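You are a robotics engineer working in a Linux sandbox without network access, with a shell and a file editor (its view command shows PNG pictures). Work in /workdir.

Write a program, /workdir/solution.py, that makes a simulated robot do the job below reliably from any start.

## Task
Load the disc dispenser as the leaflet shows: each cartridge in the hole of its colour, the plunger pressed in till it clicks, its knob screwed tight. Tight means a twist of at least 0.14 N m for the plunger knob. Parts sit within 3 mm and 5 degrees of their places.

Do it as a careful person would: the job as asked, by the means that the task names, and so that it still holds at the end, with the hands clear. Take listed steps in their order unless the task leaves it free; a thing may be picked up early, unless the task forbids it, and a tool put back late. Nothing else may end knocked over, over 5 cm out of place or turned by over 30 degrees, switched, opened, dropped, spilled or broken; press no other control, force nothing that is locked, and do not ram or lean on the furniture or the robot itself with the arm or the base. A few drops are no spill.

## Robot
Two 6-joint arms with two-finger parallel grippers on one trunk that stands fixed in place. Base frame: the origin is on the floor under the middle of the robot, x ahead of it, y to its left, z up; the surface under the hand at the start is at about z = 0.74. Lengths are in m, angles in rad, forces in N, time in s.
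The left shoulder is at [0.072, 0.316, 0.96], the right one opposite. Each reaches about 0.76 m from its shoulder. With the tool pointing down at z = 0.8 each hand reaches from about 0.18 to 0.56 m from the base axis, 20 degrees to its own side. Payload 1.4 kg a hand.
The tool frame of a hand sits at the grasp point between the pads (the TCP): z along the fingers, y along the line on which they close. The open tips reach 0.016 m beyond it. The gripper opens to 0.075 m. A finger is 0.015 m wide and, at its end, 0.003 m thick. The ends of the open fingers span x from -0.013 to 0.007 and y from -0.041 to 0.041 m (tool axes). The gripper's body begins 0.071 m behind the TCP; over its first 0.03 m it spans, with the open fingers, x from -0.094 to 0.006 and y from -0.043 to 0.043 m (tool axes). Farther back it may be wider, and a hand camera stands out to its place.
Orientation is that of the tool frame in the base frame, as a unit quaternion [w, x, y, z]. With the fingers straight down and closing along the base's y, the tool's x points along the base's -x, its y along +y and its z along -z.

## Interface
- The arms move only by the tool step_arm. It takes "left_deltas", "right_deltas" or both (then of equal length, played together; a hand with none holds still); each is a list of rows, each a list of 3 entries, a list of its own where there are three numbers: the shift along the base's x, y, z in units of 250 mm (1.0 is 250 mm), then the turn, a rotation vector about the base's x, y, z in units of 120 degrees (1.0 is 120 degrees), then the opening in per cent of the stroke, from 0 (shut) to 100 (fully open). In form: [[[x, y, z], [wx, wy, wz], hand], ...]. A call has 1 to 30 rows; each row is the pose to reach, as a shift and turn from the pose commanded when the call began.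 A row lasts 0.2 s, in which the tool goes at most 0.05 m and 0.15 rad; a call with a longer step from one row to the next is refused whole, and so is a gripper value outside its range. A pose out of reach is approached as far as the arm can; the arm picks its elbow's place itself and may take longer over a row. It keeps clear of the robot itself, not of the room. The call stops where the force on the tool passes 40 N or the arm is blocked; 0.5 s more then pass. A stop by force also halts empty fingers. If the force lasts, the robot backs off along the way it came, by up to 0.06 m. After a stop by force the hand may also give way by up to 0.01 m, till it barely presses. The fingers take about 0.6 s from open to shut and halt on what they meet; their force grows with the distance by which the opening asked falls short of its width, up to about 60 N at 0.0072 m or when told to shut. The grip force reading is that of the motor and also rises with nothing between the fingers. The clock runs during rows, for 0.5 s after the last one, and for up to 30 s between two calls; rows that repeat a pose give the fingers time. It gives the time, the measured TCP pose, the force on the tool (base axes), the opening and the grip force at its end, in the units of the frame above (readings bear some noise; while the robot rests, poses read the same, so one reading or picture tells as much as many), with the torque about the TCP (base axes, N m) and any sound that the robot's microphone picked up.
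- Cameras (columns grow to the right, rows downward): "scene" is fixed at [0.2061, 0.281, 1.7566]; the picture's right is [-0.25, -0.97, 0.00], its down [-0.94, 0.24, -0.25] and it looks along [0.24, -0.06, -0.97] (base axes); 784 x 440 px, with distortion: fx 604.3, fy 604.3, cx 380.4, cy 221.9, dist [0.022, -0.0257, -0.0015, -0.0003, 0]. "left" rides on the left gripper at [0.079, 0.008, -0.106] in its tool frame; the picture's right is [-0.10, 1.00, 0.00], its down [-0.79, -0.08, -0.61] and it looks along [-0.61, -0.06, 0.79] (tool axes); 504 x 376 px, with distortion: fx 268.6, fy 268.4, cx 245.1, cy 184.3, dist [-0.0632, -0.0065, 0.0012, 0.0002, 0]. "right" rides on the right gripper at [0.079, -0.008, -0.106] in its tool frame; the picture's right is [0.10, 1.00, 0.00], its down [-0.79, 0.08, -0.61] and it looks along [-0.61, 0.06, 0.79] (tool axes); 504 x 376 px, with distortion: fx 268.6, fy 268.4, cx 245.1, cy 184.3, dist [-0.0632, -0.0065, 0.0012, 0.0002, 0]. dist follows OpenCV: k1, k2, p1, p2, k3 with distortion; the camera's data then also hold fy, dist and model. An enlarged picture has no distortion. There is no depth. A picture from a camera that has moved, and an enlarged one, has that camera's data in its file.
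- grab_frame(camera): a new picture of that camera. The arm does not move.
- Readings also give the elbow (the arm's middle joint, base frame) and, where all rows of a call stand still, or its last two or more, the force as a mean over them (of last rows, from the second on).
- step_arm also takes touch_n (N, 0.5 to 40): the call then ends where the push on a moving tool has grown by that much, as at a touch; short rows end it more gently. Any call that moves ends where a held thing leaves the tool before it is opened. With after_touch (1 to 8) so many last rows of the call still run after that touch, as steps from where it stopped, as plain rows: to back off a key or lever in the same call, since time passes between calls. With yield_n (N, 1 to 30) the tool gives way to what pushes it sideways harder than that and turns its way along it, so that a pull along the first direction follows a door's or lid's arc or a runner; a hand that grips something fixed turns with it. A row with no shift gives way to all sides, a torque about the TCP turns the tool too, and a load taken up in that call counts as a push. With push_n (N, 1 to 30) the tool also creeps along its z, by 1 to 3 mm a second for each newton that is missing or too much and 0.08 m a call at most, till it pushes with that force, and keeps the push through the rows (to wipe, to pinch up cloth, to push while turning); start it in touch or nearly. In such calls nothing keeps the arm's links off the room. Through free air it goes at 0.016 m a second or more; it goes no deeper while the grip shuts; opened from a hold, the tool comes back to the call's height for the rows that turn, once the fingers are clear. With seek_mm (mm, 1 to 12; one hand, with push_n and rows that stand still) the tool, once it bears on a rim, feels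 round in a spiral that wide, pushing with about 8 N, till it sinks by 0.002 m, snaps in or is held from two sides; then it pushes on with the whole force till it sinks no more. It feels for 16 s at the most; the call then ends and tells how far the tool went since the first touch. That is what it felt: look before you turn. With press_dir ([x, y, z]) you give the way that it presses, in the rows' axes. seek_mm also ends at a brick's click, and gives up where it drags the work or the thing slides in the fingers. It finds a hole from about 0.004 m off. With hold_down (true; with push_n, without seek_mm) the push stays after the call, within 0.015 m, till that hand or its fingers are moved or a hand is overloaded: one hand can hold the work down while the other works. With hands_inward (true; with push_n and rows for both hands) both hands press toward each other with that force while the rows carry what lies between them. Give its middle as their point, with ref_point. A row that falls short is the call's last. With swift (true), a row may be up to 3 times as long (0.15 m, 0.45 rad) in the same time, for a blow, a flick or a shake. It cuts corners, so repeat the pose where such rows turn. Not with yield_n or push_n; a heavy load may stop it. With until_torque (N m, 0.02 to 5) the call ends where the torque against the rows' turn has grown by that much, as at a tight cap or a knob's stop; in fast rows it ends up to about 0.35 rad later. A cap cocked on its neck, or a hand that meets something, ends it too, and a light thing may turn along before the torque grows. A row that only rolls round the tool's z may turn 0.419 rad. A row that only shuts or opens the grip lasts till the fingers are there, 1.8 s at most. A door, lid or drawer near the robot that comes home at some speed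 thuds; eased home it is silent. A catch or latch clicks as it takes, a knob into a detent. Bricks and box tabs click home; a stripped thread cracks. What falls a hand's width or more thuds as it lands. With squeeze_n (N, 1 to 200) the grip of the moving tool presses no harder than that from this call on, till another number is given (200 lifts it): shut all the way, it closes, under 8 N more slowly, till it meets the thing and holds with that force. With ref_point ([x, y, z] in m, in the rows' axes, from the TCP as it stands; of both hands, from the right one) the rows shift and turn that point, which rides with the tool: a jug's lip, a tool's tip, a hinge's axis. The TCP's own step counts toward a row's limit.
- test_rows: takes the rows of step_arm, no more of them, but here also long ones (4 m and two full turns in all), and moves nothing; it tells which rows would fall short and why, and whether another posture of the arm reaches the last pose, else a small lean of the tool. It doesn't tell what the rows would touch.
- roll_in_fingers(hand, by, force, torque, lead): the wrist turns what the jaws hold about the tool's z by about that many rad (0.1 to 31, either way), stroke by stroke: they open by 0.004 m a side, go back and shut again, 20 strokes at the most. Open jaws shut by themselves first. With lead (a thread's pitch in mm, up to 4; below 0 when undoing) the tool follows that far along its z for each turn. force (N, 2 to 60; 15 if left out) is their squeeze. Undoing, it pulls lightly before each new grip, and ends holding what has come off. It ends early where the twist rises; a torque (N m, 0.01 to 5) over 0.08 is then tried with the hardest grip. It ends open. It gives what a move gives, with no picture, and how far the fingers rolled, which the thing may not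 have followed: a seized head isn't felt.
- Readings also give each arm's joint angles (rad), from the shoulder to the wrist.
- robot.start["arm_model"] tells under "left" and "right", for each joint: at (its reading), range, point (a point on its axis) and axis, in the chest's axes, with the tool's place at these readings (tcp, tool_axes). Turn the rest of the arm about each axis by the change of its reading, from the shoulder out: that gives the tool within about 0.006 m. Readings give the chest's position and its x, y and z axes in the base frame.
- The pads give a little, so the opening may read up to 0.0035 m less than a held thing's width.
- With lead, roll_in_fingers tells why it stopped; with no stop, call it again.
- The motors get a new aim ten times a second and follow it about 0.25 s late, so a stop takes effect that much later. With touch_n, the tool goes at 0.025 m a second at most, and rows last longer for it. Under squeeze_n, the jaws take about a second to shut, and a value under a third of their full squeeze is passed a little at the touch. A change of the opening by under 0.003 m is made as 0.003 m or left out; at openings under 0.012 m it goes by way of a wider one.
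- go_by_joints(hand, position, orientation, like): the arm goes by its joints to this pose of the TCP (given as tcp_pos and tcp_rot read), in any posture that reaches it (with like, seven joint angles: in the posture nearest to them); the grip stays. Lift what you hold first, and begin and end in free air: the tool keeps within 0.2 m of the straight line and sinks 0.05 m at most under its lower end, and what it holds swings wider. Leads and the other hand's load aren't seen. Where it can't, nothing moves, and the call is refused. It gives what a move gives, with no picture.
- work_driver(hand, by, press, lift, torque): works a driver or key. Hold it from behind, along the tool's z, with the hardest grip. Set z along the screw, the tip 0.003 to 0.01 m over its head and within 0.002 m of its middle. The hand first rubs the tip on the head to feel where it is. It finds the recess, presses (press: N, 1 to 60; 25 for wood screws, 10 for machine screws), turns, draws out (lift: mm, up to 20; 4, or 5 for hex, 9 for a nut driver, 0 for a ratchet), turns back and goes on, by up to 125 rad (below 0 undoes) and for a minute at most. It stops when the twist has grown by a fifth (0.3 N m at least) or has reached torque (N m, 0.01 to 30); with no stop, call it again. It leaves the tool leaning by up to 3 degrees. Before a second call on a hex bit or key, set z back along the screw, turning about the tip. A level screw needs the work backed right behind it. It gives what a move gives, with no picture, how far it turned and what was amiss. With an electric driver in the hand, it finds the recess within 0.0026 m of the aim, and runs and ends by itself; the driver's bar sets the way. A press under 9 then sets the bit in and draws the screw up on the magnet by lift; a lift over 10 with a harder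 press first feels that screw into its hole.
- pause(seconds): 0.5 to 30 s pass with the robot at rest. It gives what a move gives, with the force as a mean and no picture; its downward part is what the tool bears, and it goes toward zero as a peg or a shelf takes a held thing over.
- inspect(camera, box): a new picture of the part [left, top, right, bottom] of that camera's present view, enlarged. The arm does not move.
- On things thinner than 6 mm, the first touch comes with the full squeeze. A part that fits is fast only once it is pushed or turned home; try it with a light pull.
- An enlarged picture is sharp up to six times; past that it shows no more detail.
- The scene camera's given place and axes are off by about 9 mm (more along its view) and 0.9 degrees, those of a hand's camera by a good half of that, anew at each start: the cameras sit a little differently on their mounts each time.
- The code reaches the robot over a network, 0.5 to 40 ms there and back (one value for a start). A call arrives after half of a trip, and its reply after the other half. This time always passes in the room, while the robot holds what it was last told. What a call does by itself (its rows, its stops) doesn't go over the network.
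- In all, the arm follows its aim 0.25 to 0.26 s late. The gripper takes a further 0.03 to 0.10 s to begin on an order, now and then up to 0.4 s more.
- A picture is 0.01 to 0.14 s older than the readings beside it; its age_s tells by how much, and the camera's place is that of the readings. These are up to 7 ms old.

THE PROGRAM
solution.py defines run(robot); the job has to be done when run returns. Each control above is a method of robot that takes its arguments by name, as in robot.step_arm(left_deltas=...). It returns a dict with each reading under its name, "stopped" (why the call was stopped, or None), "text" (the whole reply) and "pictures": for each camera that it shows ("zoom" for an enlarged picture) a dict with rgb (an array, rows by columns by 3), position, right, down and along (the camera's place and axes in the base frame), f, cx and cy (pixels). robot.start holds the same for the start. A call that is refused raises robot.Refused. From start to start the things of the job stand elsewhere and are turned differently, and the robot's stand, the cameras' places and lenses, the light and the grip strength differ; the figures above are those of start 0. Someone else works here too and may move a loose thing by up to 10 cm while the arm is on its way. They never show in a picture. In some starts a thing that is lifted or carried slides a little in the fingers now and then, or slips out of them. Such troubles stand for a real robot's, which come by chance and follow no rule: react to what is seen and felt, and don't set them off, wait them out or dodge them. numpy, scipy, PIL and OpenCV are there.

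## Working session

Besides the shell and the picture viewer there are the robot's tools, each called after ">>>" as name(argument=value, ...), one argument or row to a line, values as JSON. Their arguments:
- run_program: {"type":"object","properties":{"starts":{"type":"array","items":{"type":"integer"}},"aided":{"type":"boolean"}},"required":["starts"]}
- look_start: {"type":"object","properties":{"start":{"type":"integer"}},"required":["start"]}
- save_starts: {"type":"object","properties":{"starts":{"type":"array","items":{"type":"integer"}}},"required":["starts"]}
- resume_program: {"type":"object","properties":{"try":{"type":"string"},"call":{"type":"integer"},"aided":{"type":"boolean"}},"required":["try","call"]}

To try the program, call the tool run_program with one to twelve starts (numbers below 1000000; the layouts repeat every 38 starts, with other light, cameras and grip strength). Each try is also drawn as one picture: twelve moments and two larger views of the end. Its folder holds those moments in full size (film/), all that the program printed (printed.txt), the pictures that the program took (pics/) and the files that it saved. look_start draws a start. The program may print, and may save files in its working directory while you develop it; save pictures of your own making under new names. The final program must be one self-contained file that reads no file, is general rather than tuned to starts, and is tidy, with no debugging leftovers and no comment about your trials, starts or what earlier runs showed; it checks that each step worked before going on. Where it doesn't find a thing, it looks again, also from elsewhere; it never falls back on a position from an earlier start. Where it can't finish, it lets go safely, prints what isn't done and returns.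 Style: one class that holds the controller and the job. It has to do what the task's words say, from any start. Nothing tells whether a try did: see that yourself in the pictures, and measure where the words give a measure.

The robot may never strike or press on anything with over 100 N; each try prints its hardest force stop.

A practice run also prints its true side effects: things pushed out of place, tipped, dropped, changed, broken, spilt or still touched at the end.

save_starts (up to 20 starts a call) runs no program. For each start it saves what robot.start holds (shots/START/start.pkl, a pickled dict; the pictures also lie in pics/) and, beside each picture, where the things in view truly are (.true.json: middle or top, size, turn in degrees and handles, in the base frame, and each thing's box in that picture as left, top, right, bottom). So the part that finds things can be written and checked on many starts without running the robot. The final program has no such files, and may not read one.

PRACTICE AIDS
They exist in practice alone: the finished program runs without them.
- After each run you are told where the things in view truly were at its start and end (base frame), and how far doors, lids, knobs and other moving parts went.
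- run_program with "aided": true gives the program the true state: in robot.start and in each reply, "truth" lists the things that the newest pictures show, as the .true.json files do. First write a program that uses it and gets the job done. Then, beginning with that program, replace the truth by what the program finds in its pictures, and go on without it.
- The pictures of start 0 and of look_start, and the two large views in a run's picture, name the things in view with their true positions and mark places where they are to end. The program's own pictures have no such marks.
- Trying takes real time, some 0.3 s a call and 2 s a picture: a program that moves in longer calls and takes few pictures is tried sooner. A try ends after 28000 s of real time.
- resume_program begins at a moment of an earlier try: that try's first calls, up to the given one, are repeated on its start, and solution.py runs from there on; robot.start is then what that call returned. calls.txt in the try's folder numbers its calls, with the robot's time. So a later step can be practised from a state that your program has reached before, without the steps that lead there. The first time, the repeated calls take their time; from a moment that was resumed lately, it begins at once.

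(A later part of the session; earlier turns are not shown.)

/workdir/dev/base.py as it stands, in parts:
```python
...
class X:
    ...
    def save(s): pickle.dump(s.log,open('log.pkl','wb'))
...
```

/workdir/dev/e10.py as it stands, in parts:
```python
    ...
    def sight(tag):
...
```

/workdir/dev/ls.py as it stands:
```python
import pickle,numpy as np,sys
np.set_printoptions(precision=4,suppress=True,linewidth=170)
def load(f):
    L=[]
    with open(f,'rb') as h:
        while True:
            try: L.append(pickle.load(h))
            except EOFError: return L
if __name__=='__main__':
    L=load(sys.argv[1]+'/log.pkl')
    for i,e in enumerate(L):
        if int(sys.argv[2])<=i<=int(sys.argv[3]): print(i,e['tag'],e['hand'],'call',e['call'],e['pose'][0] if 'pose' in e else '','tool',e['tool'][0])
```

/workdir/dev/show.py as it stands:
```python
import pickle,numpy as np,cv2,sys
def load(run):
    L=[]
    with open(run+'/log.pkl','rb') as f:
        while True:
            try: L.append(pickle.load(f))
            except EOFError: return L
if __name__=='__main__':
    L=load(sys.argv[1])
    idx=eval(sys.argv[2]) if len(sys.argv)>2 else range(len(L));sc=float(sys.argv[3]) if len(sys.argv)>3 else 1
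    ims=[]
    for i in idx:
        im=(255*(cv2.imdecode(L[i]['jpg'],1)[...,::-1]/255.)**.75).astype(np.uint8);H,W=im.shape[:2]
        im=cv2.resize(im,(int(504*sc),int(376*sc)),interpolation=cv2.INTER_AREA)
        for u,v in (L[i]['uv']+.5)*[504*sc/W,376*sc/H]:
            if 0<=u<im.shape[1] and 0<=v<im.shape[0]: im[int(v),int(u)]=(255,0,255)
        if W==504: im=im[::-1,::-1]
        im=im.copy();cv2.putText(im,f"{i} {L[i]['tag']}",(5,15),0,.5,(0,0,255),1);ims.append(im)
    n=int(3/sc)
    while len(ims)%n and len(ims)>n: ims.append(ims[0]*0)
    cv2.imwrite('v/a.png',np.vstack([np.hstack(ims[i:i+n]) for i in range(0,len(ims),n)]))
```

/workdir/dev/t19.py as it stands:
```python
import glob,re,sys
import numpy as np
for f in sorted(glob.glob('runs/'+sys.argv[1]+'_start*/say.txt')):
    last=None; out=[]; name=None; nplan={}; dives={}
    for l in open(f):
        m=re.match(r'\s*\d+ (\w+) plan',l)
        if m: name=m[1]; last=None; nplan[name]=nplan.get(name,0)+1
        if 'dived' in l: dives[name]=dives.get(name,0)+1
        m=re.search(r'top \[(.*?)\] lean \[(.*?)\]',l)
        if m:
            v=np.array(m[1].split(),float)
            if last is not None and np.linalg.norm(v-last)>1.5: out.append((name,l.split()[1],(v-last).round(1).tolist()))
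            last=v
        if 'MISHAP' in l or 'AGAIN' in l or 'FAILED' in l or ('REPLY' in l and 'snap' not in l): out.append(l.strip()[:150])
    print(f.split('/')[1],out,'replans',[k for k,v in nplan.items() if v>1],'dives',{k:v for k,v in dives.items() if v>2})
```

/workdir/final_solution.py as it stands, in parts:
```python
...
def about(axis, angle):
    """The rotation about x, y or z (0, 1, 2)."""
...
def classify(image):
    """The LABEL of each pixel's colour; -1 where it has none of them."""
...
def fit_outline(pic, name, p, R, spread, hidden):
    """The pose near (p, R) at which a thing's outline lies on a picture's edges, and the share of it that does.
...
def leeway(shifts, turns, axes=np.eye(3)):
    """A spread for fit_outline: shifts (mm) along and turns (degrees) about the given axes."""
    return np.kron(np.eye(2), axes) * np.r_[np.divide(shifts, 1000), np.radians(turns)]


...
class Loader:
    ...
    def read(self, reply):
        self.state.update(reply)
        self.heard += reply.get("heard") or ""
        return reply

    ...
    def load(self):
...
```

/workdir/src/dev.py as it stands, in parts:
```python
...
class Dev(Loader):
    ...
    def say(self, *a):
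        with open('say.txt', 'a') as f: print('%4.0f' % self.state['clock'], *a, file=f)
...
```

>>> run_program(
  starts=[124,125,126,127,128,129,130,131,132,133,134,135],
)

```text
start 124: the program ran to its end; ended at 848 s after 774 calls; force stops 0; side effects: none; picture: runs/030_start124/film.png
truly, at the start (base frame, m): dispenser body middle [0.377, -0.081, 0.782], turned 82.0 degrees; disc cartridge middle [0.566, 0.096, 0.787], turned -122.0 degrees; disc cartridge middle [0.552, 0.158, 0.787], turned -122.0 degrees; disc cartridge middle [0.542, 0.058, 0.787], turned -122.0 degrees; disc cartridge middle [0.504, 0.082, 0.787], turned -122.0 degrees; disc cartridge middle [0.59, 0.134, 0.787], turned -122.0 degrees; disc cartridge middle [0.528, 0.12, 0.787], turned -122.0 degrees; dispenser plunger middle [0.542, -0.232, 0.803], turned -78.0 degrees; plunger knob middle [0.433, -0.291, 0.755], turned 137.0 degrees; plunger block middle [0.542, -0.232, 0.76], turned -78.0 degrees; cartridge block middle [0.547, 0.108, 0.757], turned -122.0 degrees
truly, at the end (base frame, m): dispenser body middle [0.376, -0.08, 0.782], turned 81.0 degrees; disc cartridge middle [0.365, -0.05, 0.812], turned -159.0 degrees; disc cartridge middle [0.343, -0.075, 0.812], turned -160.0 degrees; disc cartridge middle [0.355, -0.105, 0.812], turned -160.0 degrees; disc cartridge middle [0.388, -0.111, 0.812], turned -139.0 degrees; disc cartridge middle [0.409, -0.086, 0.812], turned 167.0 degrees; disc cartridge middle [0.397, -0.054, 0.812], turned -148.0 degrees; dispenser plunger middle [0.376, -0.08, 0.833], turned -54.0 degrees; plunger knob middle [0.376, -0.08, 0.895], turned 169.0 degrees; cartridge block middle [0.547, 0.108, 0.757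], turned -122.0 degrees; plunger block middle [0.542, -0.232, 0.76], turned -78.0 degrees

start 125: the program ran to its end; ended at 945 s after 835 calls; force stops 0; side effects: none; picture: runs/030_start125/film.png
truly, at the start (base frame, m): dispenser body middle [0.439, 0.047, 0.782], turned 74.0 degrees; disc cartridge middle [0.516, 0.225, 0.787], turned -65.0 degrees; disc cartridge middle [0.456, 0.246, 0.787], turned -65.0 degrees; disc cartridge middle [0.535, 0.184, 0.787], turned -65.0 degrees; disc cartridge middle [0.494, 0.165, 0.787], turned -65.0 degrees; disc cartridge middle [0.497, 0.266, 0.787], turned -65.0 degrees; disc cartridge middle [0.475, 0.206, 0.787], turned -65.0 degrees; dispenser plunger middle [0.596, 0.022, 0.803], turned -103.0 degrees; plunger knob middle [0.592, -0.122, 0.755], turned 174.0 degrees; plunger block middle [0.596, 0.022, 0.76], turned -103.0 degrees; cartridge block middle [0.495, 0.215, 0.757], turned -65.0 degrees
truly, at the end (base frame, m): dispenser body middle [0.439, 0.047, 0.782], turned 74.0 degrees; disc cartridge middle [0.43, 0.08, 0.812], turned -98.0 degrees; disc cartridge middle [0.407, 0.057, 0.812], turned -104.0 degrees; disc cartridge middle [0.415, 0.025, 0.812], turned -92.0 degrees; disc cartridge middle [0.446, 0.015, 0.812], turned -86.0 degrees; disc cartridge middle [0.47, 0.038, 0.812], turned -91.0 degrees; disc cartridge middle [0.462, 0.07, 0.812], turned -83.0 degrees; dispenser plunger middle [0.439, 0.047, 0.833], turned -91.0 degrees; plunger knob middle [0.439, 0.047, 0.895], turned -164.0 degrees; cartridge block middle [0.495, 0.215, 0.757], turned -65.0 degrees

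start 126: the program ran to its end; ended at 946 s after 822 calls; force stops 0; side effects: none; picture: runs/030_start126/film.png
truly, at the start (base frame, m): dispenser body middle [0.511, -0.01, 0.782], turned 164.0 degrees; disc cartridge middle [0.474, 0.168, 0.787], turned -117.0 degrees; disc cartridge middle [0.453, 0.228, 0.787], turned -117.0 degrees; disc cartridge middle [0.453, 0.128, 0.787], turned -117.0 degrees; disc cartridge middle [0.413, 0.148, 0.787], turned -117.0 degrees; disc cartridge middle [0.494, 0.208, 0.787], turned -117.0 degrees; disc cartridge middle [0.433, 0.188, 0.787], turned -117.0 degrees; dispenser plunger middle [0.58, -0.182, 0.803], turned -72.0 degrees; plunger knob middle [0.637, 0.086, 0.755], turned -65.0 degrees; cartridge block middle [0.453, 0.178, 0.757], turned -117.0 degrees; plunger block middle [0.58, -0.182, 0.76], turned -72.0 degrees
truly, at the end (base frame, m): dispenser body middle [0.511, -0.01, 0.782], turned 164.0 degrees; disc cartridge middle [0.48, -0.018, 0.812], turned -136.0 degrees; disc cartridge middle [0.502, -0.042, 0.812], turned -135.0 degrees; disc cartridge middle [0.535, -0.034, 0.812], turned -110.0 degrees; disc cartridge middle [0.543, -0.003, 0.812], turned -116.0 degrees; disc cartridge middle [0.521, 0.022, 0.812], turned -126.0 degrees; disc cartridge middle [0.489, 0.013, 0.812], turned -134.0 degrees; dispenser plunger middle [0.511, -0.01, 0.833], turned -53.0 degrees; plunger knob middle [0.511, -0.01, 0.895], turned -75.0 degrees; cartridge block middle [0.453, 0.178, 0.757], turned -117.0 degrees

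start 127: the program ran to its end; ended at 870 s after 781 calls; force stops 0; side effects: none; picture: runs/030_start127/film.png
truly, at the start (base frame, m): dispenser body middle [0.419, -0.104, 0.782], turned 179.0 degrees; disc cartridge middle [0.438, 0.129, 0.787], turned -52.0 degrees; disc cartridge middle [0.375, 0.136, 0.787], turned -52.0 degrees; disc cartridge middle [0.466, 0.093, 0.787], turned -52.0 degrees; disc cartridge middle [0.431, 0.065, 0.787], turned -52.0 degrees; disc cartridge middle [0.41, 0.164, 0.787], turned -52.0 degrees; disc cartridge middle [0.403, 0.101, 0.787], turned -52.0 degrees; dispenser plunger middle [0.572, -0.28, 0.803], turned -111.0 degrees; plunger knob middle [0.567, -0.046, 0.755], turned 177.0 degrees; cartridge block middle [0.42, 0.115, 0.757], turned -52.0 degrees
truly, at the end (base frame, m): dispenser body middle [0.417, -0.1, 0.782], turned 174.0 degrees; disc cartridge middle [0.387, -0.113, 0.812], turned -85.0 degrees; disc cartridge middle [0.413, -0.134, 0.812], turned -87.0 degrees; disc cartridge middle [0.443, -0.12, 0.812], turned -86.0 degrees; disc cartridge middle [0.447, -0.087, 0.812], turned -80.0 degrees; disc cartridge middle [0.42, -0.067, 0.812], turned -91.0 degrees; disc cartridge middle [0.39, -0.081, 0.812], turned -76.0 degrees; dispenser plunger middle [0.417, -0.1, 0.833], turned -92.0 degrees; plunger knob middle [0.417, -0.1, 0.895], turned 134.0 degrees; cartridge block middle [0.42, 0.115, 0.757], turned -52.0 degrees; plunger block middle [0.572, -0.28, 0.76], turned -111.0 degrees

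start 128: the program ran to its end; ended at 923 s after 840 calls; force stops 0; side effects: none; picture: runs/030_start128/film.png
truly, at the start (base frame, m): dispenser body middle [0.49, -0.118, 0.782], turned -93.0 degrees; disc cartridge middle [0.464, 0.051, 0.787], turned -96.0 degrees; disc cartridge middle [0.424, 0.1, 0.787], turned -96.0 degrees; disc cartridge middle [0.459, 0.006, 0.787], turned -96.0 degrees; disc cartridge middle [0.414, 0.011, 0.787], turned -96.0 degrees; disc cartridge middle [0.468, 0.095, 0.787], turned -96.0 degrees; disc cartridge middle [0.419, 0.056, 0.787], turned -96.0 degrees; dispenser plunger middle [0.494, -0.251, 0.803], turned -75.0 degrees; plunger knob middle [0.579, 0.016, 0.755], turned -124.0 degrees; cartridge block middle [0.441, 0.053, 0.757], turned -96.0 degrees; plunger block middle [0.494, -0.251, 0.76], turned -75.0 degrees
truly, at the end (base frame, m): dispenser body middle [0.489, -0.118, 0.782], turned -95.0 degrees; disc cartridge middle [0.503, -0.149, 0.812], turned -121.0 degrees; disc cartridge middle [0.521, -0.121, 0.812], turned -124.0 degrees; disc cartridge middle [0.508, -0.091, 0.812], turned -112.0 degrees; disc cartridge middle [0.475, -0.088, 0.812], turned -113.0 degrees; disc cartridge middle [0.456, -0.116, 0.812], turned -118.0 degrees; disc cartridge middle [0.47, -0.146, 0.812], turned -123.0 degrees; dispenser plunger middle [0.489, -0.118, 0.833], turned -61.0 degrees; plunger knob middle [0.489, -0.118, 0.895], turned -103.0 degrees; plunger block middle [0.494, -0.251, 0.76], turned -75.0 degrees; cartridge block middle [0.441, 0.053, 0.757], turned -96.0 degrees

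start 129: the program ran to its end; ended at 939 s after 886 calls; force stops 0; side effects: none; picture: runs/030_start129/film.png
truly, at the start (base frame, m): dispenser body middle [0.542, 0.1, 0.782], turned 90.0 degrees; disc cartridge middle [0.533, 0.285, 0.787], turned -68.0 degrees; disc cartridge middle [0.475, 0.309, 0.787], turned -68.0 degrees; disc cartridge middle [0.55, 0.243, 0.787], turned -68.0 degrees; disc cartridge middle [0.509, 0.226, 0.787], turned -68.0 degrees; disc cartridge middle [0.516, 0.326, 0.787], turned -68.0 degrees; disc cartridge middle [0.492, 0.268, 0.787], turned -68.0 degrees; dispenser plunger middle [0.364, -0.056, 0.803], turned -89.0 degrees; plunger knob middle [0.434, -0.211, 0.755], turned -138.0 degrees; plunger block middle [0.364, -0.056, 0.76], turned -89.0 degrees; cartridge block middle [0.512, 0.276, 0.757], turned -68.0 degrees
truly, at the end (base frame, m): dispenser body middle [0.541, 0.1, 0.782], turned 89.0 degrees; disc cartridge middle [0.525, 0.129, 0.812], turned -89.0 degrees; disc cartridge middle [0.508, 0.101, 0.812], turned -95.0 degrees; disc cartridge middle [0.524, 0.073, 0.812], turned -87.0 degrees; disc cartridge middle [0.557, 0.071, 0.812], turned -85.0 degrees; disc cartridge middle [0.574, 0.1, 0.812], turned -103.0 degrees; disc cartridge middle [0.558, 0.129, 0.812], turned -84.0 degrees; dispenser plunger middle [0.541, 0.1, 0.833], turned -57.0 degrees; plunger knob middle [0.541, 0.1, 0.895], turned -126.0 degrees; cartridge block middle [0.513, 0.276, 0.757], turned -68.0 degrees; rotor bucket middle [0.315, -0.84, 0.773], turned -90.0 degrees

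start 130: the program ran to its end; ended at 977 s after 867 calls; force stops 0; side effects: none; picture: runs/030_start130/film.png
truly, at the start (base frame, m): dispenser body middle [0.554, 0.155, 0.782], turned -171.0 degrees; disc cartridge middle [0.549, 0.337, 0.787], turned -59.0 degrees; disc cartridge middle [0.487, 0.352, 0.787], turned -59.0 degrees; disc cartridge middle [0.572, 0.298, 0.787], turned -59.0 degrees; disc cartridge middle [0.533, 0.275, 0.787], turned -59.0 degrees; disc cartridge middle [0.526, 0.375, 0.787], turned -59.0 degrees; disc cartridge middle [0.51, 0.313, 0.787], turned -59.0 degrees; dispenser plunger middle [0.425, 0.079, 0.803], turned -67.0 degrees; plunger knob middle [0.479, -0.151, 0.755], turned -106.0 degrees; plunger block middle [0.425, 0.079, 0.76], turned -67.0 degrees; cartridge block middle [0.53, 0.325, 0.757], turned -59.0 degrees
truly, at the end (base frame, m): dispenser body middle [0.554, 0.156, 0.782], turned -172.0 degrees; disc cartridge middle [0.528, 0.135, 0.812], turned -84.0 degrees; disc cartridge middle [0.558, 0.123, 0.812], turned -96.0 degrees; disc cartridge middle [0.585, 0.143, 0.812], turned -75.0 degrees; disc cartridge middle [0.58, 0.176, 0.812], turned -71.0 degrees; disc cartridge middle [0.549, 0.189, 0.812], turned -72.0 degrees; disc cartridge middle [0.523, 0.168, 0.812], turned -68.0 degrees; dispenser plunger middle [0.554, 0.156, 0.833], turned -52.0 degrees; plunger knob middle [0.554, 0.156, 0.895], turned -76.0 degrees; cartridge block middle [0.53, 0.325, 0.757], turned -59.0 degrees; rotor bucket middle [0.315, -0.79, 0.773], turned -90.0 degrees; rotor bucket middle [0.395, -0.79, 0.773], turned -90.0 degrees

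start 131: the program ran to its end; ended at 928 s after 785 calls; force stops 0; side effects: none; picture: runs/030_start131/film.png
truly, at the start (base frame, m): dispenser body middle [0.485, -0.061, 0.782], turned -30.0 degrees; disc cartridge middle [0.479, 0.159, 0.787], turned -59.0 degrees; disc cartridge middle [0.418, 0.174, 0.787], turned -59.0 degrees; disc cartridge middle [0.503, 0.12, 0.787], turned -59.0 degrees; disc cartridge middle [0.465, 0.097, 0.787], turned -59.0 degrees; disc cartridge middle [0.456, 0.197, 0.787], turned -59.0 degrees; disc cartridge middle [0.441, 0.135, 0.787], turned -59.0 degrees; dispenser plunger middle [0.606, -0.199, 0.803], turned -51.0 degrees; plunger knob middle [0.582, -0.31, 0.755], turned 159.0 degrees; cartridge block middle [0.46, 0.147, 0.757], turned -59.0 degrees
truly, at the end (base frame, m): dispenser body middle [0.485, -0.061, 0.782], turned -30.0 degrees; disc cartridge middle [0.518, -0.061, 0.812], turned -79.0 degrees; disc cartridge middle [0.501, -0.033, 0.812], turned -67.0 degrees; disc cartridge middle [0.469, -0.032, 0.812], turned -78.0 degrees; disc cartridge middle [0.452, -0.061, 0.812], turned -67.0 degrees; disc cartridge middle [0.469, -0.09, 0.812], turned -79.0 degrees; disc cartridge middle [0.502, -0.09, 0.812], turned -78.0 degrees; dispenser plunger middle [0.485, -0.061, 0.833], turned -34.0 degrees; plunger knob middle [0.485, -0.061, 0.895], turned -170.0 degrees; cartridge block middle [0.46, 0.147, 0.757], turned -59.0 degrees

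start 132: the program ran to its end; ended at 975 s after 814 calls; force stops 0; side effects: none; picture: runs/030_start132/film.png
truly, at the start (base frame, m): dispenser body middle [0.548, 0.102, 0.782], turned 33.0 degrees; disc cartridge middle [0.519, 0.333, 0.787], turned -95.0 degrees; disc cartridge middle [0.478, 0.382, 0.787], turned -95.0 degrees; disc cartridge middle [0.515, 0.288, 0.787], turned -95.0 degrees; disc cartridge middle [0.47, 0.292, 0.787], turned -95.0 degrees; disc cartridge middle [0.523, 0.378, 0.787], turned -95.0 degrees; disc cartridge middle [0.474, 0.337, 0.787], turned -95.0 degrees; dispenser plunger middle [0.567, -0.036, 0.803], turned -70.0 degrees; plunger knob middle [0.685, -0.104, 0.755], turned 84.0 degrees; plunger block middle [0.567, -0.036, 0.76], turned -70.0 degrees; cartridge block middle [0.496, 0.335, 0.757], turned -95.0 degrees
truly, at the end (base frame, m): dispenser body middle [0.548, 0.103, 0.782], turned 31.0 degrees; disc cartridge middle [0.565, 0.132, 0.812], turned -130.0 degrees; disc cartridge middle [0.531, 0.131, 0.812], turned -128.0 degrees; disc cartridge middle [0.516, 0.102, 0.812], turned -109.0 degrees; disc cartridge middle [0.533, 0.074, 0.812], turned -123.0 degrees; disc cartridge middle [0.566, 0.075, 0.812], turned -122.0 degrees; disc cartridge middle [0.582, 0.104, 0.812], turned -134.0 degrees; dispenser plunger middle [0.548, 0.103, 0.833], turned -60.0 degrees; plunger knob middle [0.548, 0.103, 0.895], turned 103.0 degrees; cartridge block middle [0.496, 0.335, 0.757], turned -95.0 degrees; rotor bucket middle [0.365, -0.79, 0.773], turned -90.0 degrees; rotor bucket middle [0.445, -0.79, 0.773], turned -90.0 degrees

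start 133: the program ran to its end; ended at 947 s after 799 calls; force stops 0; side effects: none; picture: runs/030_start133/film.png
truly, at the start (base frame, m): dispenser body middle [0.49, 0.001, 0.782], turned 9.0 degrees; disc cartridge middle [0.563, 0.243, 0.787], turned -76.0 degrees; disc cartridge middle [0.508, 0.276, 0.787], turned -76.0 degrees; disc cartridge middle [0.574, 0.199, 0.787], turned -76.0 degrees; disc cartridge middle [0.53, 0.188, 0.787], turned -76.0 degrees; disc cartridge middle [0.552, 0.286, 0.787], turned -76.0 degrees; disc cartridge middle [0.519, 0.232, 0.787], turned -76.0 degrees; dispenser plunger middle [0.358, -0.037, 0.803], turned -123.0 degrees; plunger knob middle [0.483, -0.334, 0.755], turned -154.0 degrees; plunger block middle [0.358, -0.037, 0.76], turned -123.0 degrees
truly, at the end (base frame, m): dispenser body middle [0.489, 0.0, 0.782], turned 7.0 degrees; disc cartridge middle [0.516, 0.02, 0.812], turned -113.0 degrees; disc cartridge middle [0.485, 0.033, 0.812], turned -116.0 degrees; disc cartridge middle [0.459, 0.013, 0.812], turned -104.0 degrees; disc cartridge middle [0.463, -0.02, 0.812], turned -113.0 degrees; disc cartridge middle [0.494, -0.033, 0.812], turned -104.0 degrees; disc cartridge middle [0.52, -0.013, 0.812], turned -124.0 degrees; dispenser plunger middle [0.489, 0.0, 0.833], turned -112.0 degrees; plunger knob middle [0.489, 0.0, 0.895], turned -115.0 degrees; cartridge block middle [0.541, 0.237, 0.757], turned -76.0 degrees

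start 134: the program ran to its end; ended at 881 s after 795 calls; force stops 0; side effects: none; picture: runs/030_start134/film.png
truly, at the start (base frame, m): dispenser body middle [0.565, -0.348, 0.782], turned 88.0 degrees; disc cartridge middle [0.421, 0.016, 0.787], turned -108.0 degrees; disc cartridge middle [0.392, 0.073, 0.787], turned -108.0 degrees; disc cartridge middle [0.407, -0.026, 0.787], turned -108.0 degrees; disc cartridge middle [0.364, -0.013, 0.787], turned -108.0 degrees; disc cartridge middle [0.435, 0.059, 0.787], turned -108.0 degrees; disc cartridge middle [0.378, 0.03, 0.787], turned -108.0 degrees; dispenser plunger middle [0.393, -0.145, 0.803], turned -128.0 degrees; plunger knob middle [0.528, -0.222, 0.755], turned 2.0 degrees; plunger block middle [0.393, -0.145, 0.76], turned -128.0 degrees; cartridge block middle [0.4, 0.023, 0.757], turned -108.0 degrees
truly, at the end (base frame, m): dispenser body middle [0.565, -0.348, 0.782], turned 88.0 degrees; disc cartridge middle [0.55, -0.319, 0.812], turned -133.0 degrees; disc cartridge middle [0.532, -0.347, 0.812], turned -154.0 degrees; disc cartridge middle [0.547, -0.376, 0.812], turned -157.0 degrees; disc cartridge middle [0.58, -0.377, 0.812], turned 178.0 degrees; disc cartridge middle [0.598, -0.35, 0.812], turned -139.0 degrees; disc cartridge middle [0.583, -0.32, 0.812], turned -138.0 degrees; dispenser plunger middle [0.565, -0.348, 0.833], turned -162.0 degrees; plunger knob middle [0.565, -0.348, 0.895], turned -14.0 degrees; plunger block middle [0.393, -0.145, 0.76], turned -128.0 degrees; cartridge block middle [0.4, 0.023, 0.757], turned -108.0 degrees

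start 135: the program ran to its end; ended at 914 s after 793 calls; force stops 0; side effects: none; picture: runs/030_start135/film.png
truly, at the start (base frame, m): dispenser body middle [0.384, 0.031, 0.782], turned -9.0 degrees; disc cartridge middle [0.524, 0.241, 0.787], turned -70.0 degrees; disc cartridge middle [0.466, 0.268, 0.787], turned -70.0 degrees; disc cartridge middle [0.539, 0.199, 0.787], turned -70.0 degrees; disc cartridge middle [0.497, 0.184, 0.787], turned -70.0 degrees; disc cartridge middle [0.508, 0.284, 0.787], turned -70.0 degrees; disc cartridge middle [0.482, 0.226, 0.787], turned -70.0 degrees; dispenser plunger middle [0.413, -0.146, 0.803], turned -94.0 degrees; plunger knob middle [0.348, -0.275, 0.755], turned -89.0 degrees; plunger block middle [0.413, -0.146, 0.76], turned -94.0 degrees; cartridge block middle [0.503, 0.234, 0.757], turned -70.0 degrees
truly, at the end (base frame, m): dispenser body middle [0.384, 0.032, 0.782], turned -9.0 degrees; disc cartridge middle [0.414, 0.044, 0.812], turned -119.0 degrees; disc cartridge middle [0.389, 0.065, 0.812], turned -83.0 degrees; disc cartridge middle [0.358, 0.053, 0.812], turned -99.0 degrees; disc cartridge middle [0.352, 0.02, 0.812], turned -110.0 degrees; disc cartridge middle [0.378, 0.0, 0.812], turned -122.0 degrees; disc cartridge middle [0.409, 0.011, 0.812], turned -121.0 degrees; dispenser plunger middle [0.384, 0.032, 0.833], turned -73.0 degrees; plunger knob middle [0.384, 0.032, 0.895], turned -63.0 degrees; cartridge block middle [0.503, 0.234, 0.757], turned -70.0 degrees; plunger block middle [0.413, -0.146, 0.76], turned -94.0 degrees
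```

```bash
cd /workdir; cp -r src src_v7; cat > dev/sum.sh <<'E'
python3 dev/t19.py $1 | sed 's/stopped in row//g; s/the commanded pose is now the measured one//g'; cat runs/$1_start*/printed.txt
for s in runs/$1_start*; do grep -E "stroke \[" $s/say.txt | tail -1 | sed "s/'//g" | awk -v s=${s##*start} '{print s, $3, substr($0, length($0)-70)}'; done
E
sh dev/sum.sh 030
```

```text
030_start124 [] replans [] dives {}
030_start125 ["390     REPLY 361 {'stopped': ' 5 (left hand): the arm was blocked; '}", "394     REPLY 363 {'stopped': ' 8 (left hand): the arm was blocked; '}"] replans ['plunger'] dives {}
030_start126 [] replans [] dives {}
030_start127 [] replans ['green'] dives {}
030_start128 [] replans [] dives {'knob': 8}
030_start129 [] replans ['knob'] dives {}
030_start130 [] replans [] dives {}
030_start131 [] replans [] dives {}
030_start132 ["380     REPLY 347 {'stopped': ' 5 (left hand): the arm was blocked; '}", ('knob', 'over', [-1.3, 0.2, -1.1])] replans ['plunger'] dives {}
030_start133 [] replans [] dives {}
030_start134 [] replans [] dives {}
030_start135 [] replans [] dives {}
124 [9, 0.2, 0.3, (0.27,), 0.2, 0.3, (0.29,), 0.4, 0.53, (0.51,), 0.7] call 768
125 [9, .1, 0.29, (0.26,), 0.2, 0.27, (0.26,), 0.2, 0.37, (0.4,), 0.3] call 829
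126 [9, , 0.27, (0.25,), -0.2, 0.31, (0.33,), -0.1, 0.5, (0.5,), -0.0] call 816
127 [9,  0.3, 0.3, (0.28,), 0.3, 0.3, (0.28,), 1.6, 0.46, (0.4,), 3.4] call 775
128 [9, .3, 0.25, (0.23,), 0.3, 0.32, (0.3,), 0.4, 0.45, (0.39,), 1.5] call 834
129 [9, 2, 0.23, (0.28,), 0.2, 0.34, (0.33,), 0.3, 0.57, (0.54,), 0.5] call 880
130 [9, , 0.3, (0.31,), -0.0, 0.27, (0.26,), -0.2, 0.56, (0.54,), 0.9] call 861
131 [9, 1, 0.24, (0.21,), 0.2, 0.22, (0.21,), 0.3, 0.52, (0.52,), 0.8] call 779
132 [9, 2, 0.29, (0.31,), 0.2, 0.31, (0.32,), 0.3, 0.72, (0.68,), 0.6] call 808
133 [9, 0.4, 0.31, (0.31,), 0.2, 0.21, (0.2,), 0.3, 0.4, (0.39,), 1.9] call 793
134 [9, , 0.26, (0.26,), -0.0, 0.27, (0.28,), 0.0, 0.66, (0.63,), 0.3] call 789
135 [13,  901   stroke [13, 0.69, (0.63,), -0.0] call 786
```

```bash
cd /workdir; grep -A48 "knob plan" runs/030_start128/say.txt | cut -c1-150; grep -B6 -A8 "blocked" runs/030_start125/say.txt | cut -c1-150; grep -h "pressed" runs/0{28,29,30}_start*/say.txt | awk '{print $3,$4}' | sort | uniq -c
```

```text
 373 knob plan (2.7, 'left', 45)
 401   gripped 3 [ 4.  -2.4  3.9] 0.0384
 407   lifted top [-16.9  -0.4  -3.6] lean [ 0.7 -1.2] #291
 413   over top [-17.   -0.6  -3.7] lean [ 0.3 -0.1] #294
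 416     trim 0 [  0.5  -0.5 -10.5] [ 1.3 -1.3  1.2] top [-17.   -0.6  -3.7] lean [0.2 0.4] #300
 418     trim 1 [  0.3  -0.4 -10.7] [ 1.2 -1.2  1.1] top [-17.   -0.6  -3.7] lean [0.1 0.5] #304
 420     trim 2 [ -1.4   1.3 -12.4] [-0.7  0.6 -0.6] top [-17.   -0.7  -3.7] lean [-0.4  1.1] #307
 422   dived 0.3 8.0 [-1.6  1.4  0.4] top [-17.1  -0.7  -3.8] lean [0.5 0.3] #310
 423   dived 0.3 12.0 [-2.8  2.6  1.6] top [-17.1  -0.7  -3.9] lean [0.4 0.5] #313
 427     trim 0 [ 0.5 -2.  -1.9] [ 0.8 -2.3  1.4] top [-17.1  -0.8  -3.9] lean [0.5 0. ] #316
 430     trim 1 [ 0.1 -3.3 -3.7] [ 0.5 -3.7  2. ] top [-17.1  -0.8  -3.8] lean [ 0.3 -0.1] #319
 431     trim 2 [ 0.2  0.4 -5.8] [0.7 0.  0.3] top [-17.1  -0.8  -3.9] lean [0.3 1.1] #322
 433   dived 1.0 8.0 [-1.5  2.   0.4] top [-17.1  -0.8  -3.9] lean [0.5 0.8] #325
 435   dived 1.0 12.0 [-3.4  4.1  7.1] top [-17.1  -0.9  -4. ] lean [0.2 0.2] #329
 439     trim 0 [-0.7  1.5 -5.5] [-0.4  1.2 -0.8] top [-16.9  -0.8  -4. ] lean [-0.4  0.5] #332
 441     trim 1 [-0.7  0.3 -5. ] [-0.4 -0.  -0.2] top [-17.   -0.8  -4.1] lean [-0.3  0.2] #335
 443   dived -1.0 8.0 [-0.3 -0.3  0.4] top [-17.   -0.7  -4.1] lean [ 0.1 -0.1] #338
 444   dived -1.0 12.0 [-0.9  0.4  0.4] top [-17.   -0.8  -4.1] lean [ 0.1 -0. ] #341
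 448     trim 0 [ 1.7 -2.  -3.9] [ 2.2 -2.4  2.1] top [-16.9  -0.8  -4. ] lean [0.1 0.1] #344
 450     trim 1 [ 0.3  0.2 -5.7] [ 0.7 -0.2  0.4] top [-16.9  -0.8  -4.1] lean [-0.5  0.6] #347
 452   dived 2.3 8.0 [-1.4  2.1  0.5] top [-17.   -0.8  -4.1] lean [0.1 0.4] #350
 454   dived 2.3 12.0 [-3.3  4.   7.2] top [-17.   -0.8  -4.1] lean [0.3 0.1] #353
 459   placed 5.3
 459 strokes right 2.5 15.0
 482   gripped 3 [ 0.  -0.   3.7] 0.0384
 482   body [ 0.4913 -0.1145  0.8256] -63.1
 505   stroke [9, 0.04, '0.3', 0.09, '0.1', 0.04, '0.1', 0.07, '0.0', 0.04, '-0.0', 0.06, '-0.0', 0.06, '-0.0', 0.06, '0.1', 0.06, '0.0', 0.08, '0.2',
 521   gripped 1 [-0.7  1.4  2.5] 0.0388
 521   body [ 0.4903 -0.1142  0.8254] -63.0
 544   stroke [9, 0.09, '0.2', 0.06, '0.3', 0.08, '0.1', 0.09, '0.0', 0.09, '0.1', 0.05, '0.0', 0.07, '0.0', 0.11, '0.1', 0.09, '0.1', 0.08, '0.1', 0.
 561   gripped 2 [1.2 0.9 2.5] 0.0388
 561   body [ 0.4914 -0.1135  0.8265] -63.1
 586   stroke [9, 0.09, '0.1', 0.12, '0.1', 0.05, '0.1', 0.14, '0.1', 0.06, '0.1', 0.11, '0.1', 0.04, '0.2', 0.05, '0.2', 0.06, '0.1', 0.05, '0.1', 0.
 601   gripped 1 [0.4 0.3 0. ] 0.0388
 601   body [ 0.4907 -0.1145  0.825 ] -63.2
 624   stroke [9, 0.08, '0.1', 0.11, '-0.0', 0.11, '-0.0', 0.13, '-0.0', 0.07, '-0.0', 0.06, '-0.0', 0.07, '-0.0', 0.0, '0.0', 0.05, '-0.0', 0.08, '-0
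 640   gripped 1 [-0.  -0.9  0.6] 0.0384
 640   body [ 0.4907 -0.1144  0.8252] -63.2
 663   stroke [9, 0.1, '0.1', 0.06, '0.1', 0.11, '0.1', 0.13, '0.1', 0.11, '0.2', 0.08, '0.1', 0.08, '0.1', 0.08, '0.1', 0.09, '0.1', 0.04, '0.0', 0.0
 678   gripped 1 [-0.2  0.1 -1.6] 0.0388
 678   body [ 0.4915 -0.1143  0.8262] -63.3
 702   stroke [9, 0.1, '0.1', 0.06, '-0.0', 0.05, '0.0', 0.08, '0.0', 0.07, '0.0', 0.04, '0.1', 0.08, '-0.1', 0.12, '0.0', 0.06, '-0.0', -0.02, '0.0',
 717   gripped 1 [-0.1  0.3  2.7] 0.0391
 717   body [ 0.4905 -0.1143  0.8257] -63.2
 740   stroke [9, 0.11, '0.2', 0.07, '0.3', 0.09, '0.1', 0.11, '0.1', 0.06, '0.1', 0.09, '0.1', 0.08, '0.0', 0.06, '0.1', 0.03, '0.1', 0.09, '0.2', 0.
 755   gripped 1 [-0.1  1.4  0.1] 0.0391
 755   body [ 0.4907 -0.1142  0.8252] -63.2
 779   stroke [9, 0.07, '0.1', 0.08, '-0.0', 0.08, '0.0', 0.06, '0.0', 0.05, '0.1', 0.02, '-0.0', 0.02, '0.1', 0.05, '0.1', 0.07, '0.0', 0.06, '0.0', 
 794   gripped 1 [0.3 1.5 1. ] 0.0388
 371   over top [-17.   -0.2 -10.2] lean [ 0.5 -0.5] #303
 375     trim 0 [ 1.1 -1.4 -5.5] [ 3.  -2.7  2.1] top [-16.9  -0.2 -10.2] lean [ 0.2 -0.3] #307
 377     trim 1 [-1.7  0.4 -7.3] [ 0.1 -0.9  0.3] top [-16.9  -0.2 -10.2] lean [-0.5  0.2] #309
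 379   dived 0.3 8.0 [-0.3 -0.1  5.2] top [-17.   -0.2 -10.2] lean [ 0.8 -0.7] #311
 381   sunk 27.5 top [-17.   -0.2 -10.2] lean [-0.1 -0. ] #312
 383   sunk 8.3 top [-17.   -0.2 -10.2] lean [-0.3  0.1] #313
 390     REPLY 361 {'stopped': 'stopped in row 5 (left hand): the arm was blocked; the commanded pose is now the measured one'}
 394     REPLY 363 {'stopped': 'stopped in row 8 (left hand): the arm was blocked; the commanded pose is now the measured one'}
 400     REPLY 365 {'stopped': 'stopped in row 9 (left hand): the arm was blocked; the commanded pose is now the measured one', 'heard': 'snap'}
 405   pressed 24 snap
 410   placed 0.1
 410 knob plan (1.2, 'right', 30)
 421   aim off by left [  3.  -7.  -6.   6. -16.   6.] [[-23. -49.  44. -39. -40. -41.]]
 436   gripped 0 [-0.   1.7 -0.2] 0.0388
 442   lifted top [-8.2  0.2 -6.2] lean [1.9 1.1] #326
 448   over top [-8.2  0.2 -6.2] lean [0.3 0.3] #330
 452     trim 0 [-0.4  2.1 -4.5] [0.1 2.6 0.6] top [-8.3  0.2 -6.1] lean [-0.1  0.1] #336
      5 15 snap
     27 18 snap
      3 21 snap
      1 24 snap
```

```bash
cd /workdir; python3 dev/ls.py runs/030_start128 268 292 | cut -c1-110; python3 dev/show.py runs/030_start128 "[273,276,279,282,285,287,289,291,308,351]" 0.6
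```

```text
268 body 0.99 t361 right call 342 [ 0.4928 -0.1172  0.8247] tool [ 0.491  -0.1181  0.8681]
269 body 0.96 t373 right call 351 [ 0.4936 -0.1174  0.8258] tool [ 0.4913 -0.1187  0.8966]
270 plunger 0.65 t373 right call 352 [ 0.4933 -0.1175  0.8919] tool [ 0.4913 -0.1187  0.8966]
271 knob 0.96 t384 left call 356 [0.5801 0.0141 0.7681] tool [0.5255 0.1583 0.9385]
272 knob 0.75 t391 left call 359 [0.5818 0.0127 0.7701] tool [0.5795 0.0165 0.7893]
273 knob 0.33 t393 left call 361 [0.5814 0.0125 0.7707] tool [0.58   0.0158 0.759 ]
274 knob 0.45 t393 left call 361 [0.5838 0.0068 0.7686] tool [0.58   0.0158 0.759 ]
275 knob 0.43 t393 left call 361 [0.5838 0.0069 0.7686] tool [0.58   0.0158 0.759 ]
276 knob 0.48 t395 left call 363 [0.581  0.0095 0.7695] tool [0.5836 0.0098 0.7597]
277 knob 0.42 t395 left call 363 [0.5808 0.0098 0.7695] tool [0.5836 0.0098 0.7597]
278 knob 0.51 t395 left call 363 [0.5821 0.0072 0.7684] tool [0.5836 0.0098 0.7597]
279 knob 0.33 t397 left call 365 [0.5825 0.0084 0.7708] tool [0.5801 0.013  0.7556]
280 knob 0.34 t397 left call 365 [0.5825 0.0086 0.7708] tool [0.5801 0.013  0.7556]
281 knob 0.35 t397 left call 365 [0.5825 0.0085 0.7708] tool [0.5801 0.013  0.7556]
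282 knob 0.36 t399 left call 367 [0.5822 0.0079 0.7703] tool [0.5771 0.0143 0.7558]
283 knob 0.38 t399 left call 367 [0.5822 0.008  0.7703] tool [0.5771 0.0143 0.7558]
284 knob 0.34 t399 left call 367 [0.5844 0.0068 0.7704] tool [0.5771 0.0143 0.7558]
285 knob 0.47 t401 left call 369 [0.5803 0.007  0.77  ] tool [0.5771 0.0159 0.7553]
286 knob 0.44 t401 left call 369 [0.5803 0.0069 0.7699] tool [0.5771 0.0159 0.7553]
287 knob 0.33 t404 left call 371 [0.5756 0.0089 0.8051] tool [0.5722 0.0181 0.7908]
288 knob 0.33 t404 left call 371 [0.5756 0.009  0.805 ] tool [0.5722 0.0181 0.7908]
289 knob 0.33 t404 left call 371 [0.5756 0.009  0.805 ] tool [0.5722 0.0181 0.7908]
290 knob 0.37 t407 left call 373 [0.5761 0.0097 0.9312] tool [0.5726 0.0189 0.9169]
291 knob 0.41 t407 left call 373 [0.5761 0.0099 0.9312] tool [0.5726 0.0189 0.9169]
292 knob 0.41 t410 left call 375 [ 0.4611 -0.0862  0.933 ] tool [ 0.4547 -0.079   0.9185]
```

View /workdir/v/a.png

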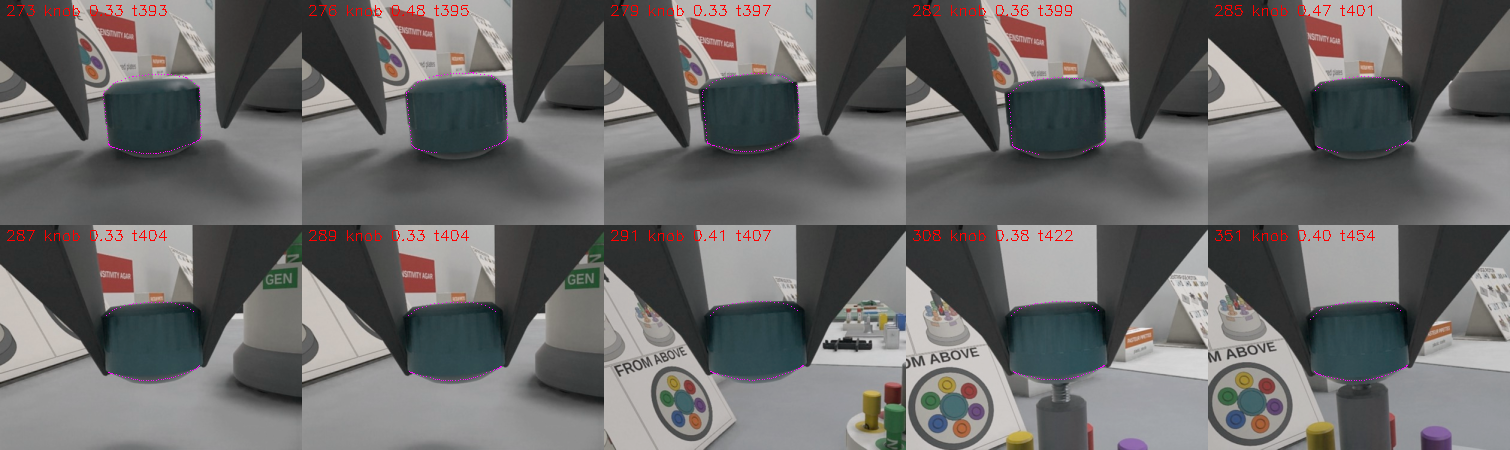

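```bash
cd /workdir; cat > dev/t24.py <<'E'
import sys,glob; sys.path.insert(0,'dev')
from ls import load
exec(open('final_solution.py').read())
old=profile_of
def mkp(z,r=20):
    def f(name):
        if name!='knob': return old(name)
        return [(0,0,name),(8,-0.5,name),(15,-2.2,name),(20.2,-6.4,name),(r,z,name),(0,z,None)]
    return f
variants={'old':old,'27.3':mkp(-27.3),'26.5':mkp(-26.5),'28':mkp(-28)}
rows=[]
for run in sorted(glob.glob('runs/0[23][890]_start*'))[-36:]:
    L=load(run+'/log.pkl'); seen=set()
    for e in L:
        if e['name']!='knob' or e['q']<0.3 or e['call'] in seen or e['held'] is not None: continue
        p,R=e['pose']; sight=p-e['p']; d=np.linalg.norm(sight)
        if d>0.19 or p[2]>0.8: continue
        seen.add(e['call'])
        el=np.degrees(np.arcsin(-(sight[2]-0.029)/d))
        im=cv2.imdecode(e['jpg'],1).astype(np.float32); pic=dict(image=im,label=classify(im),**{k:e[k] for k in('p','R','f','centre')})
        tp,tR=e['tool']; gap=e['width']/2-0.0006
        def hidden(points):
            s=pic['p']-points; s/=np.linalg.norm(s,axis=1,keepdims=True)
            lines=points[:,None]+s[:,None]*np.arange(0.002,0.13,0.005)[:,None]
            x,y,z=np.moveaxis((lines-tp)@tR,-1,0)
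            return ((x<0.008)&(x>z-0.026)&(z<0.017)&(abs(y)>gap)&(abs(y)<gap+0.007-0.2*z)).any(1)
        ax=about(2,np.arctan2(sight[1],sight[0])); r=[run[-3:],el,d]
        for k,f in variants.items():
            profile_of=f
            p1,R1,q=fit_outline(pic,'knob',p,np.eye(3),leeway([5,2,1.5],[1,1,0],ax),hidden)
            r+=[q,(p1-p)@ax[:,0]*1000]
        rows.append(r)
A=np.array(rows,float); np.save('dev/t24.npy',A)
for lo,hi in [(0,15),(15,20),(20,25),(25,30),(30,35),(35,45),(45,70)]:
    m=(A[:,1]>=lo)&(A[:,1]<hi)
    if m.any(): print(lo,hi,m.sum(),A[m,3:].mean(0).round(2),A[m,4::2].std(0).round(1))
print(A[A[:,0]==128].round(2))
E
time python3 dev/t24.py
```

```text
0 15 8 [0.42 3.5  0.51 1.97 0.52 1.19 0.48 1.92] [3.  2.6 2.7 1.4]
15 20 4 [0.44 2.9  0.42 1.45 0.41 0.99 0.41 2.68] [2.1 1.7 1.3 2.6]
20 25 8 [ 0.54 -0.06  0.54 -0.06  0.51 -0.03  0.52  1.63] [0.1 0.1 1.6 0.7]
25 30 11 [ 0.57 -0.51  0.57 -0.51  0.53 -0.6   0.56  0.69] [1.5 1.5 2.7 2.6]
30 35 7 [ 0.62 -0.07  0.62 -0.07  0.58 -0.31  0.59  1.41] [0.1 0.1 1.3 0.3]
35 45 34 [ 0.63  0.08  0.63  0.08  0.62 -0.85  0.6   1.23] [0.2 0.2 0.4 0.3]
45 70 19 [ 0.72  0.15  0.72  0.15  0.69 -0.97  0.74  1.19] [0.2 0.2 0.2 0.2]
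[[128.    27.57   0.13   0.72  -0.05   0.72  -0.05   0.62  -1.2    0.71   1.23]
 [128.    14.28   0.13   0.38   4.38   0.35  -0.19   0.38   2.78   0.36   1.46]
 [128.    15.08   0.12   0.43   2.81   0.51   4.37   0.41   1.07   0.49   7.08]
 [128.    11.78   0.13   0.38   0.3    0.46   1.69   0.42  -0.63   0.43   4.64]
 [128.    12.62   0.13   0.37   7.72   0.42   1.92   0.44  -0.5    0.48   3.86]]
real	0m20.460s
user	0m37.122s
sys	0m1.807s
```

```bash
cd /workdir && ls && wc -l src/*.py && cat build.sh && cat final.py && ls runs | tail -5
```

```text
build.sh
dev
final.py
final_solution.py
pics
runs
shots
solution.py
src
src_v1
src_v2
src_v3
src_v4
src_v5
src_v6
src_v7
start0
v
  160 src/a.py
  272 src/b.py
  913 src/c.py
   38 src/dev.py
   19 src/test_map.py
    7 src/test_setdown.py
 1409 total
cat src/a.py src/b.py src/c.py src/dev.py > solution.py; python3 -c "import ast;ast.parse(open('solution.py').read())"
import re, ast
s=''.join(open(f'src/{n}.py').read() for n in 'abc')
s=s.replace('self.note(name, pic, hidden, fit_outline(pic, name, p, R, spread, hidden))','fit_outline(pic, name, p, R, spread, hidden)')
s=''.join(l for l in s.splitlines(True) if not re.match(r'\s*self\.(say\(|wide\(|moments)',l))
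s+='def run(robot):\n    Loader(robot).load()\n'
ast.parse(s); open('final_solution.py','w').write(s)
print(len(s.splitlines()),'lines; too long:',[i+1 for i,l in enumerate(s.splitlines()) if len(l)>120])
030_start131
030_start132
030_start133
030_start134
030_start135
```

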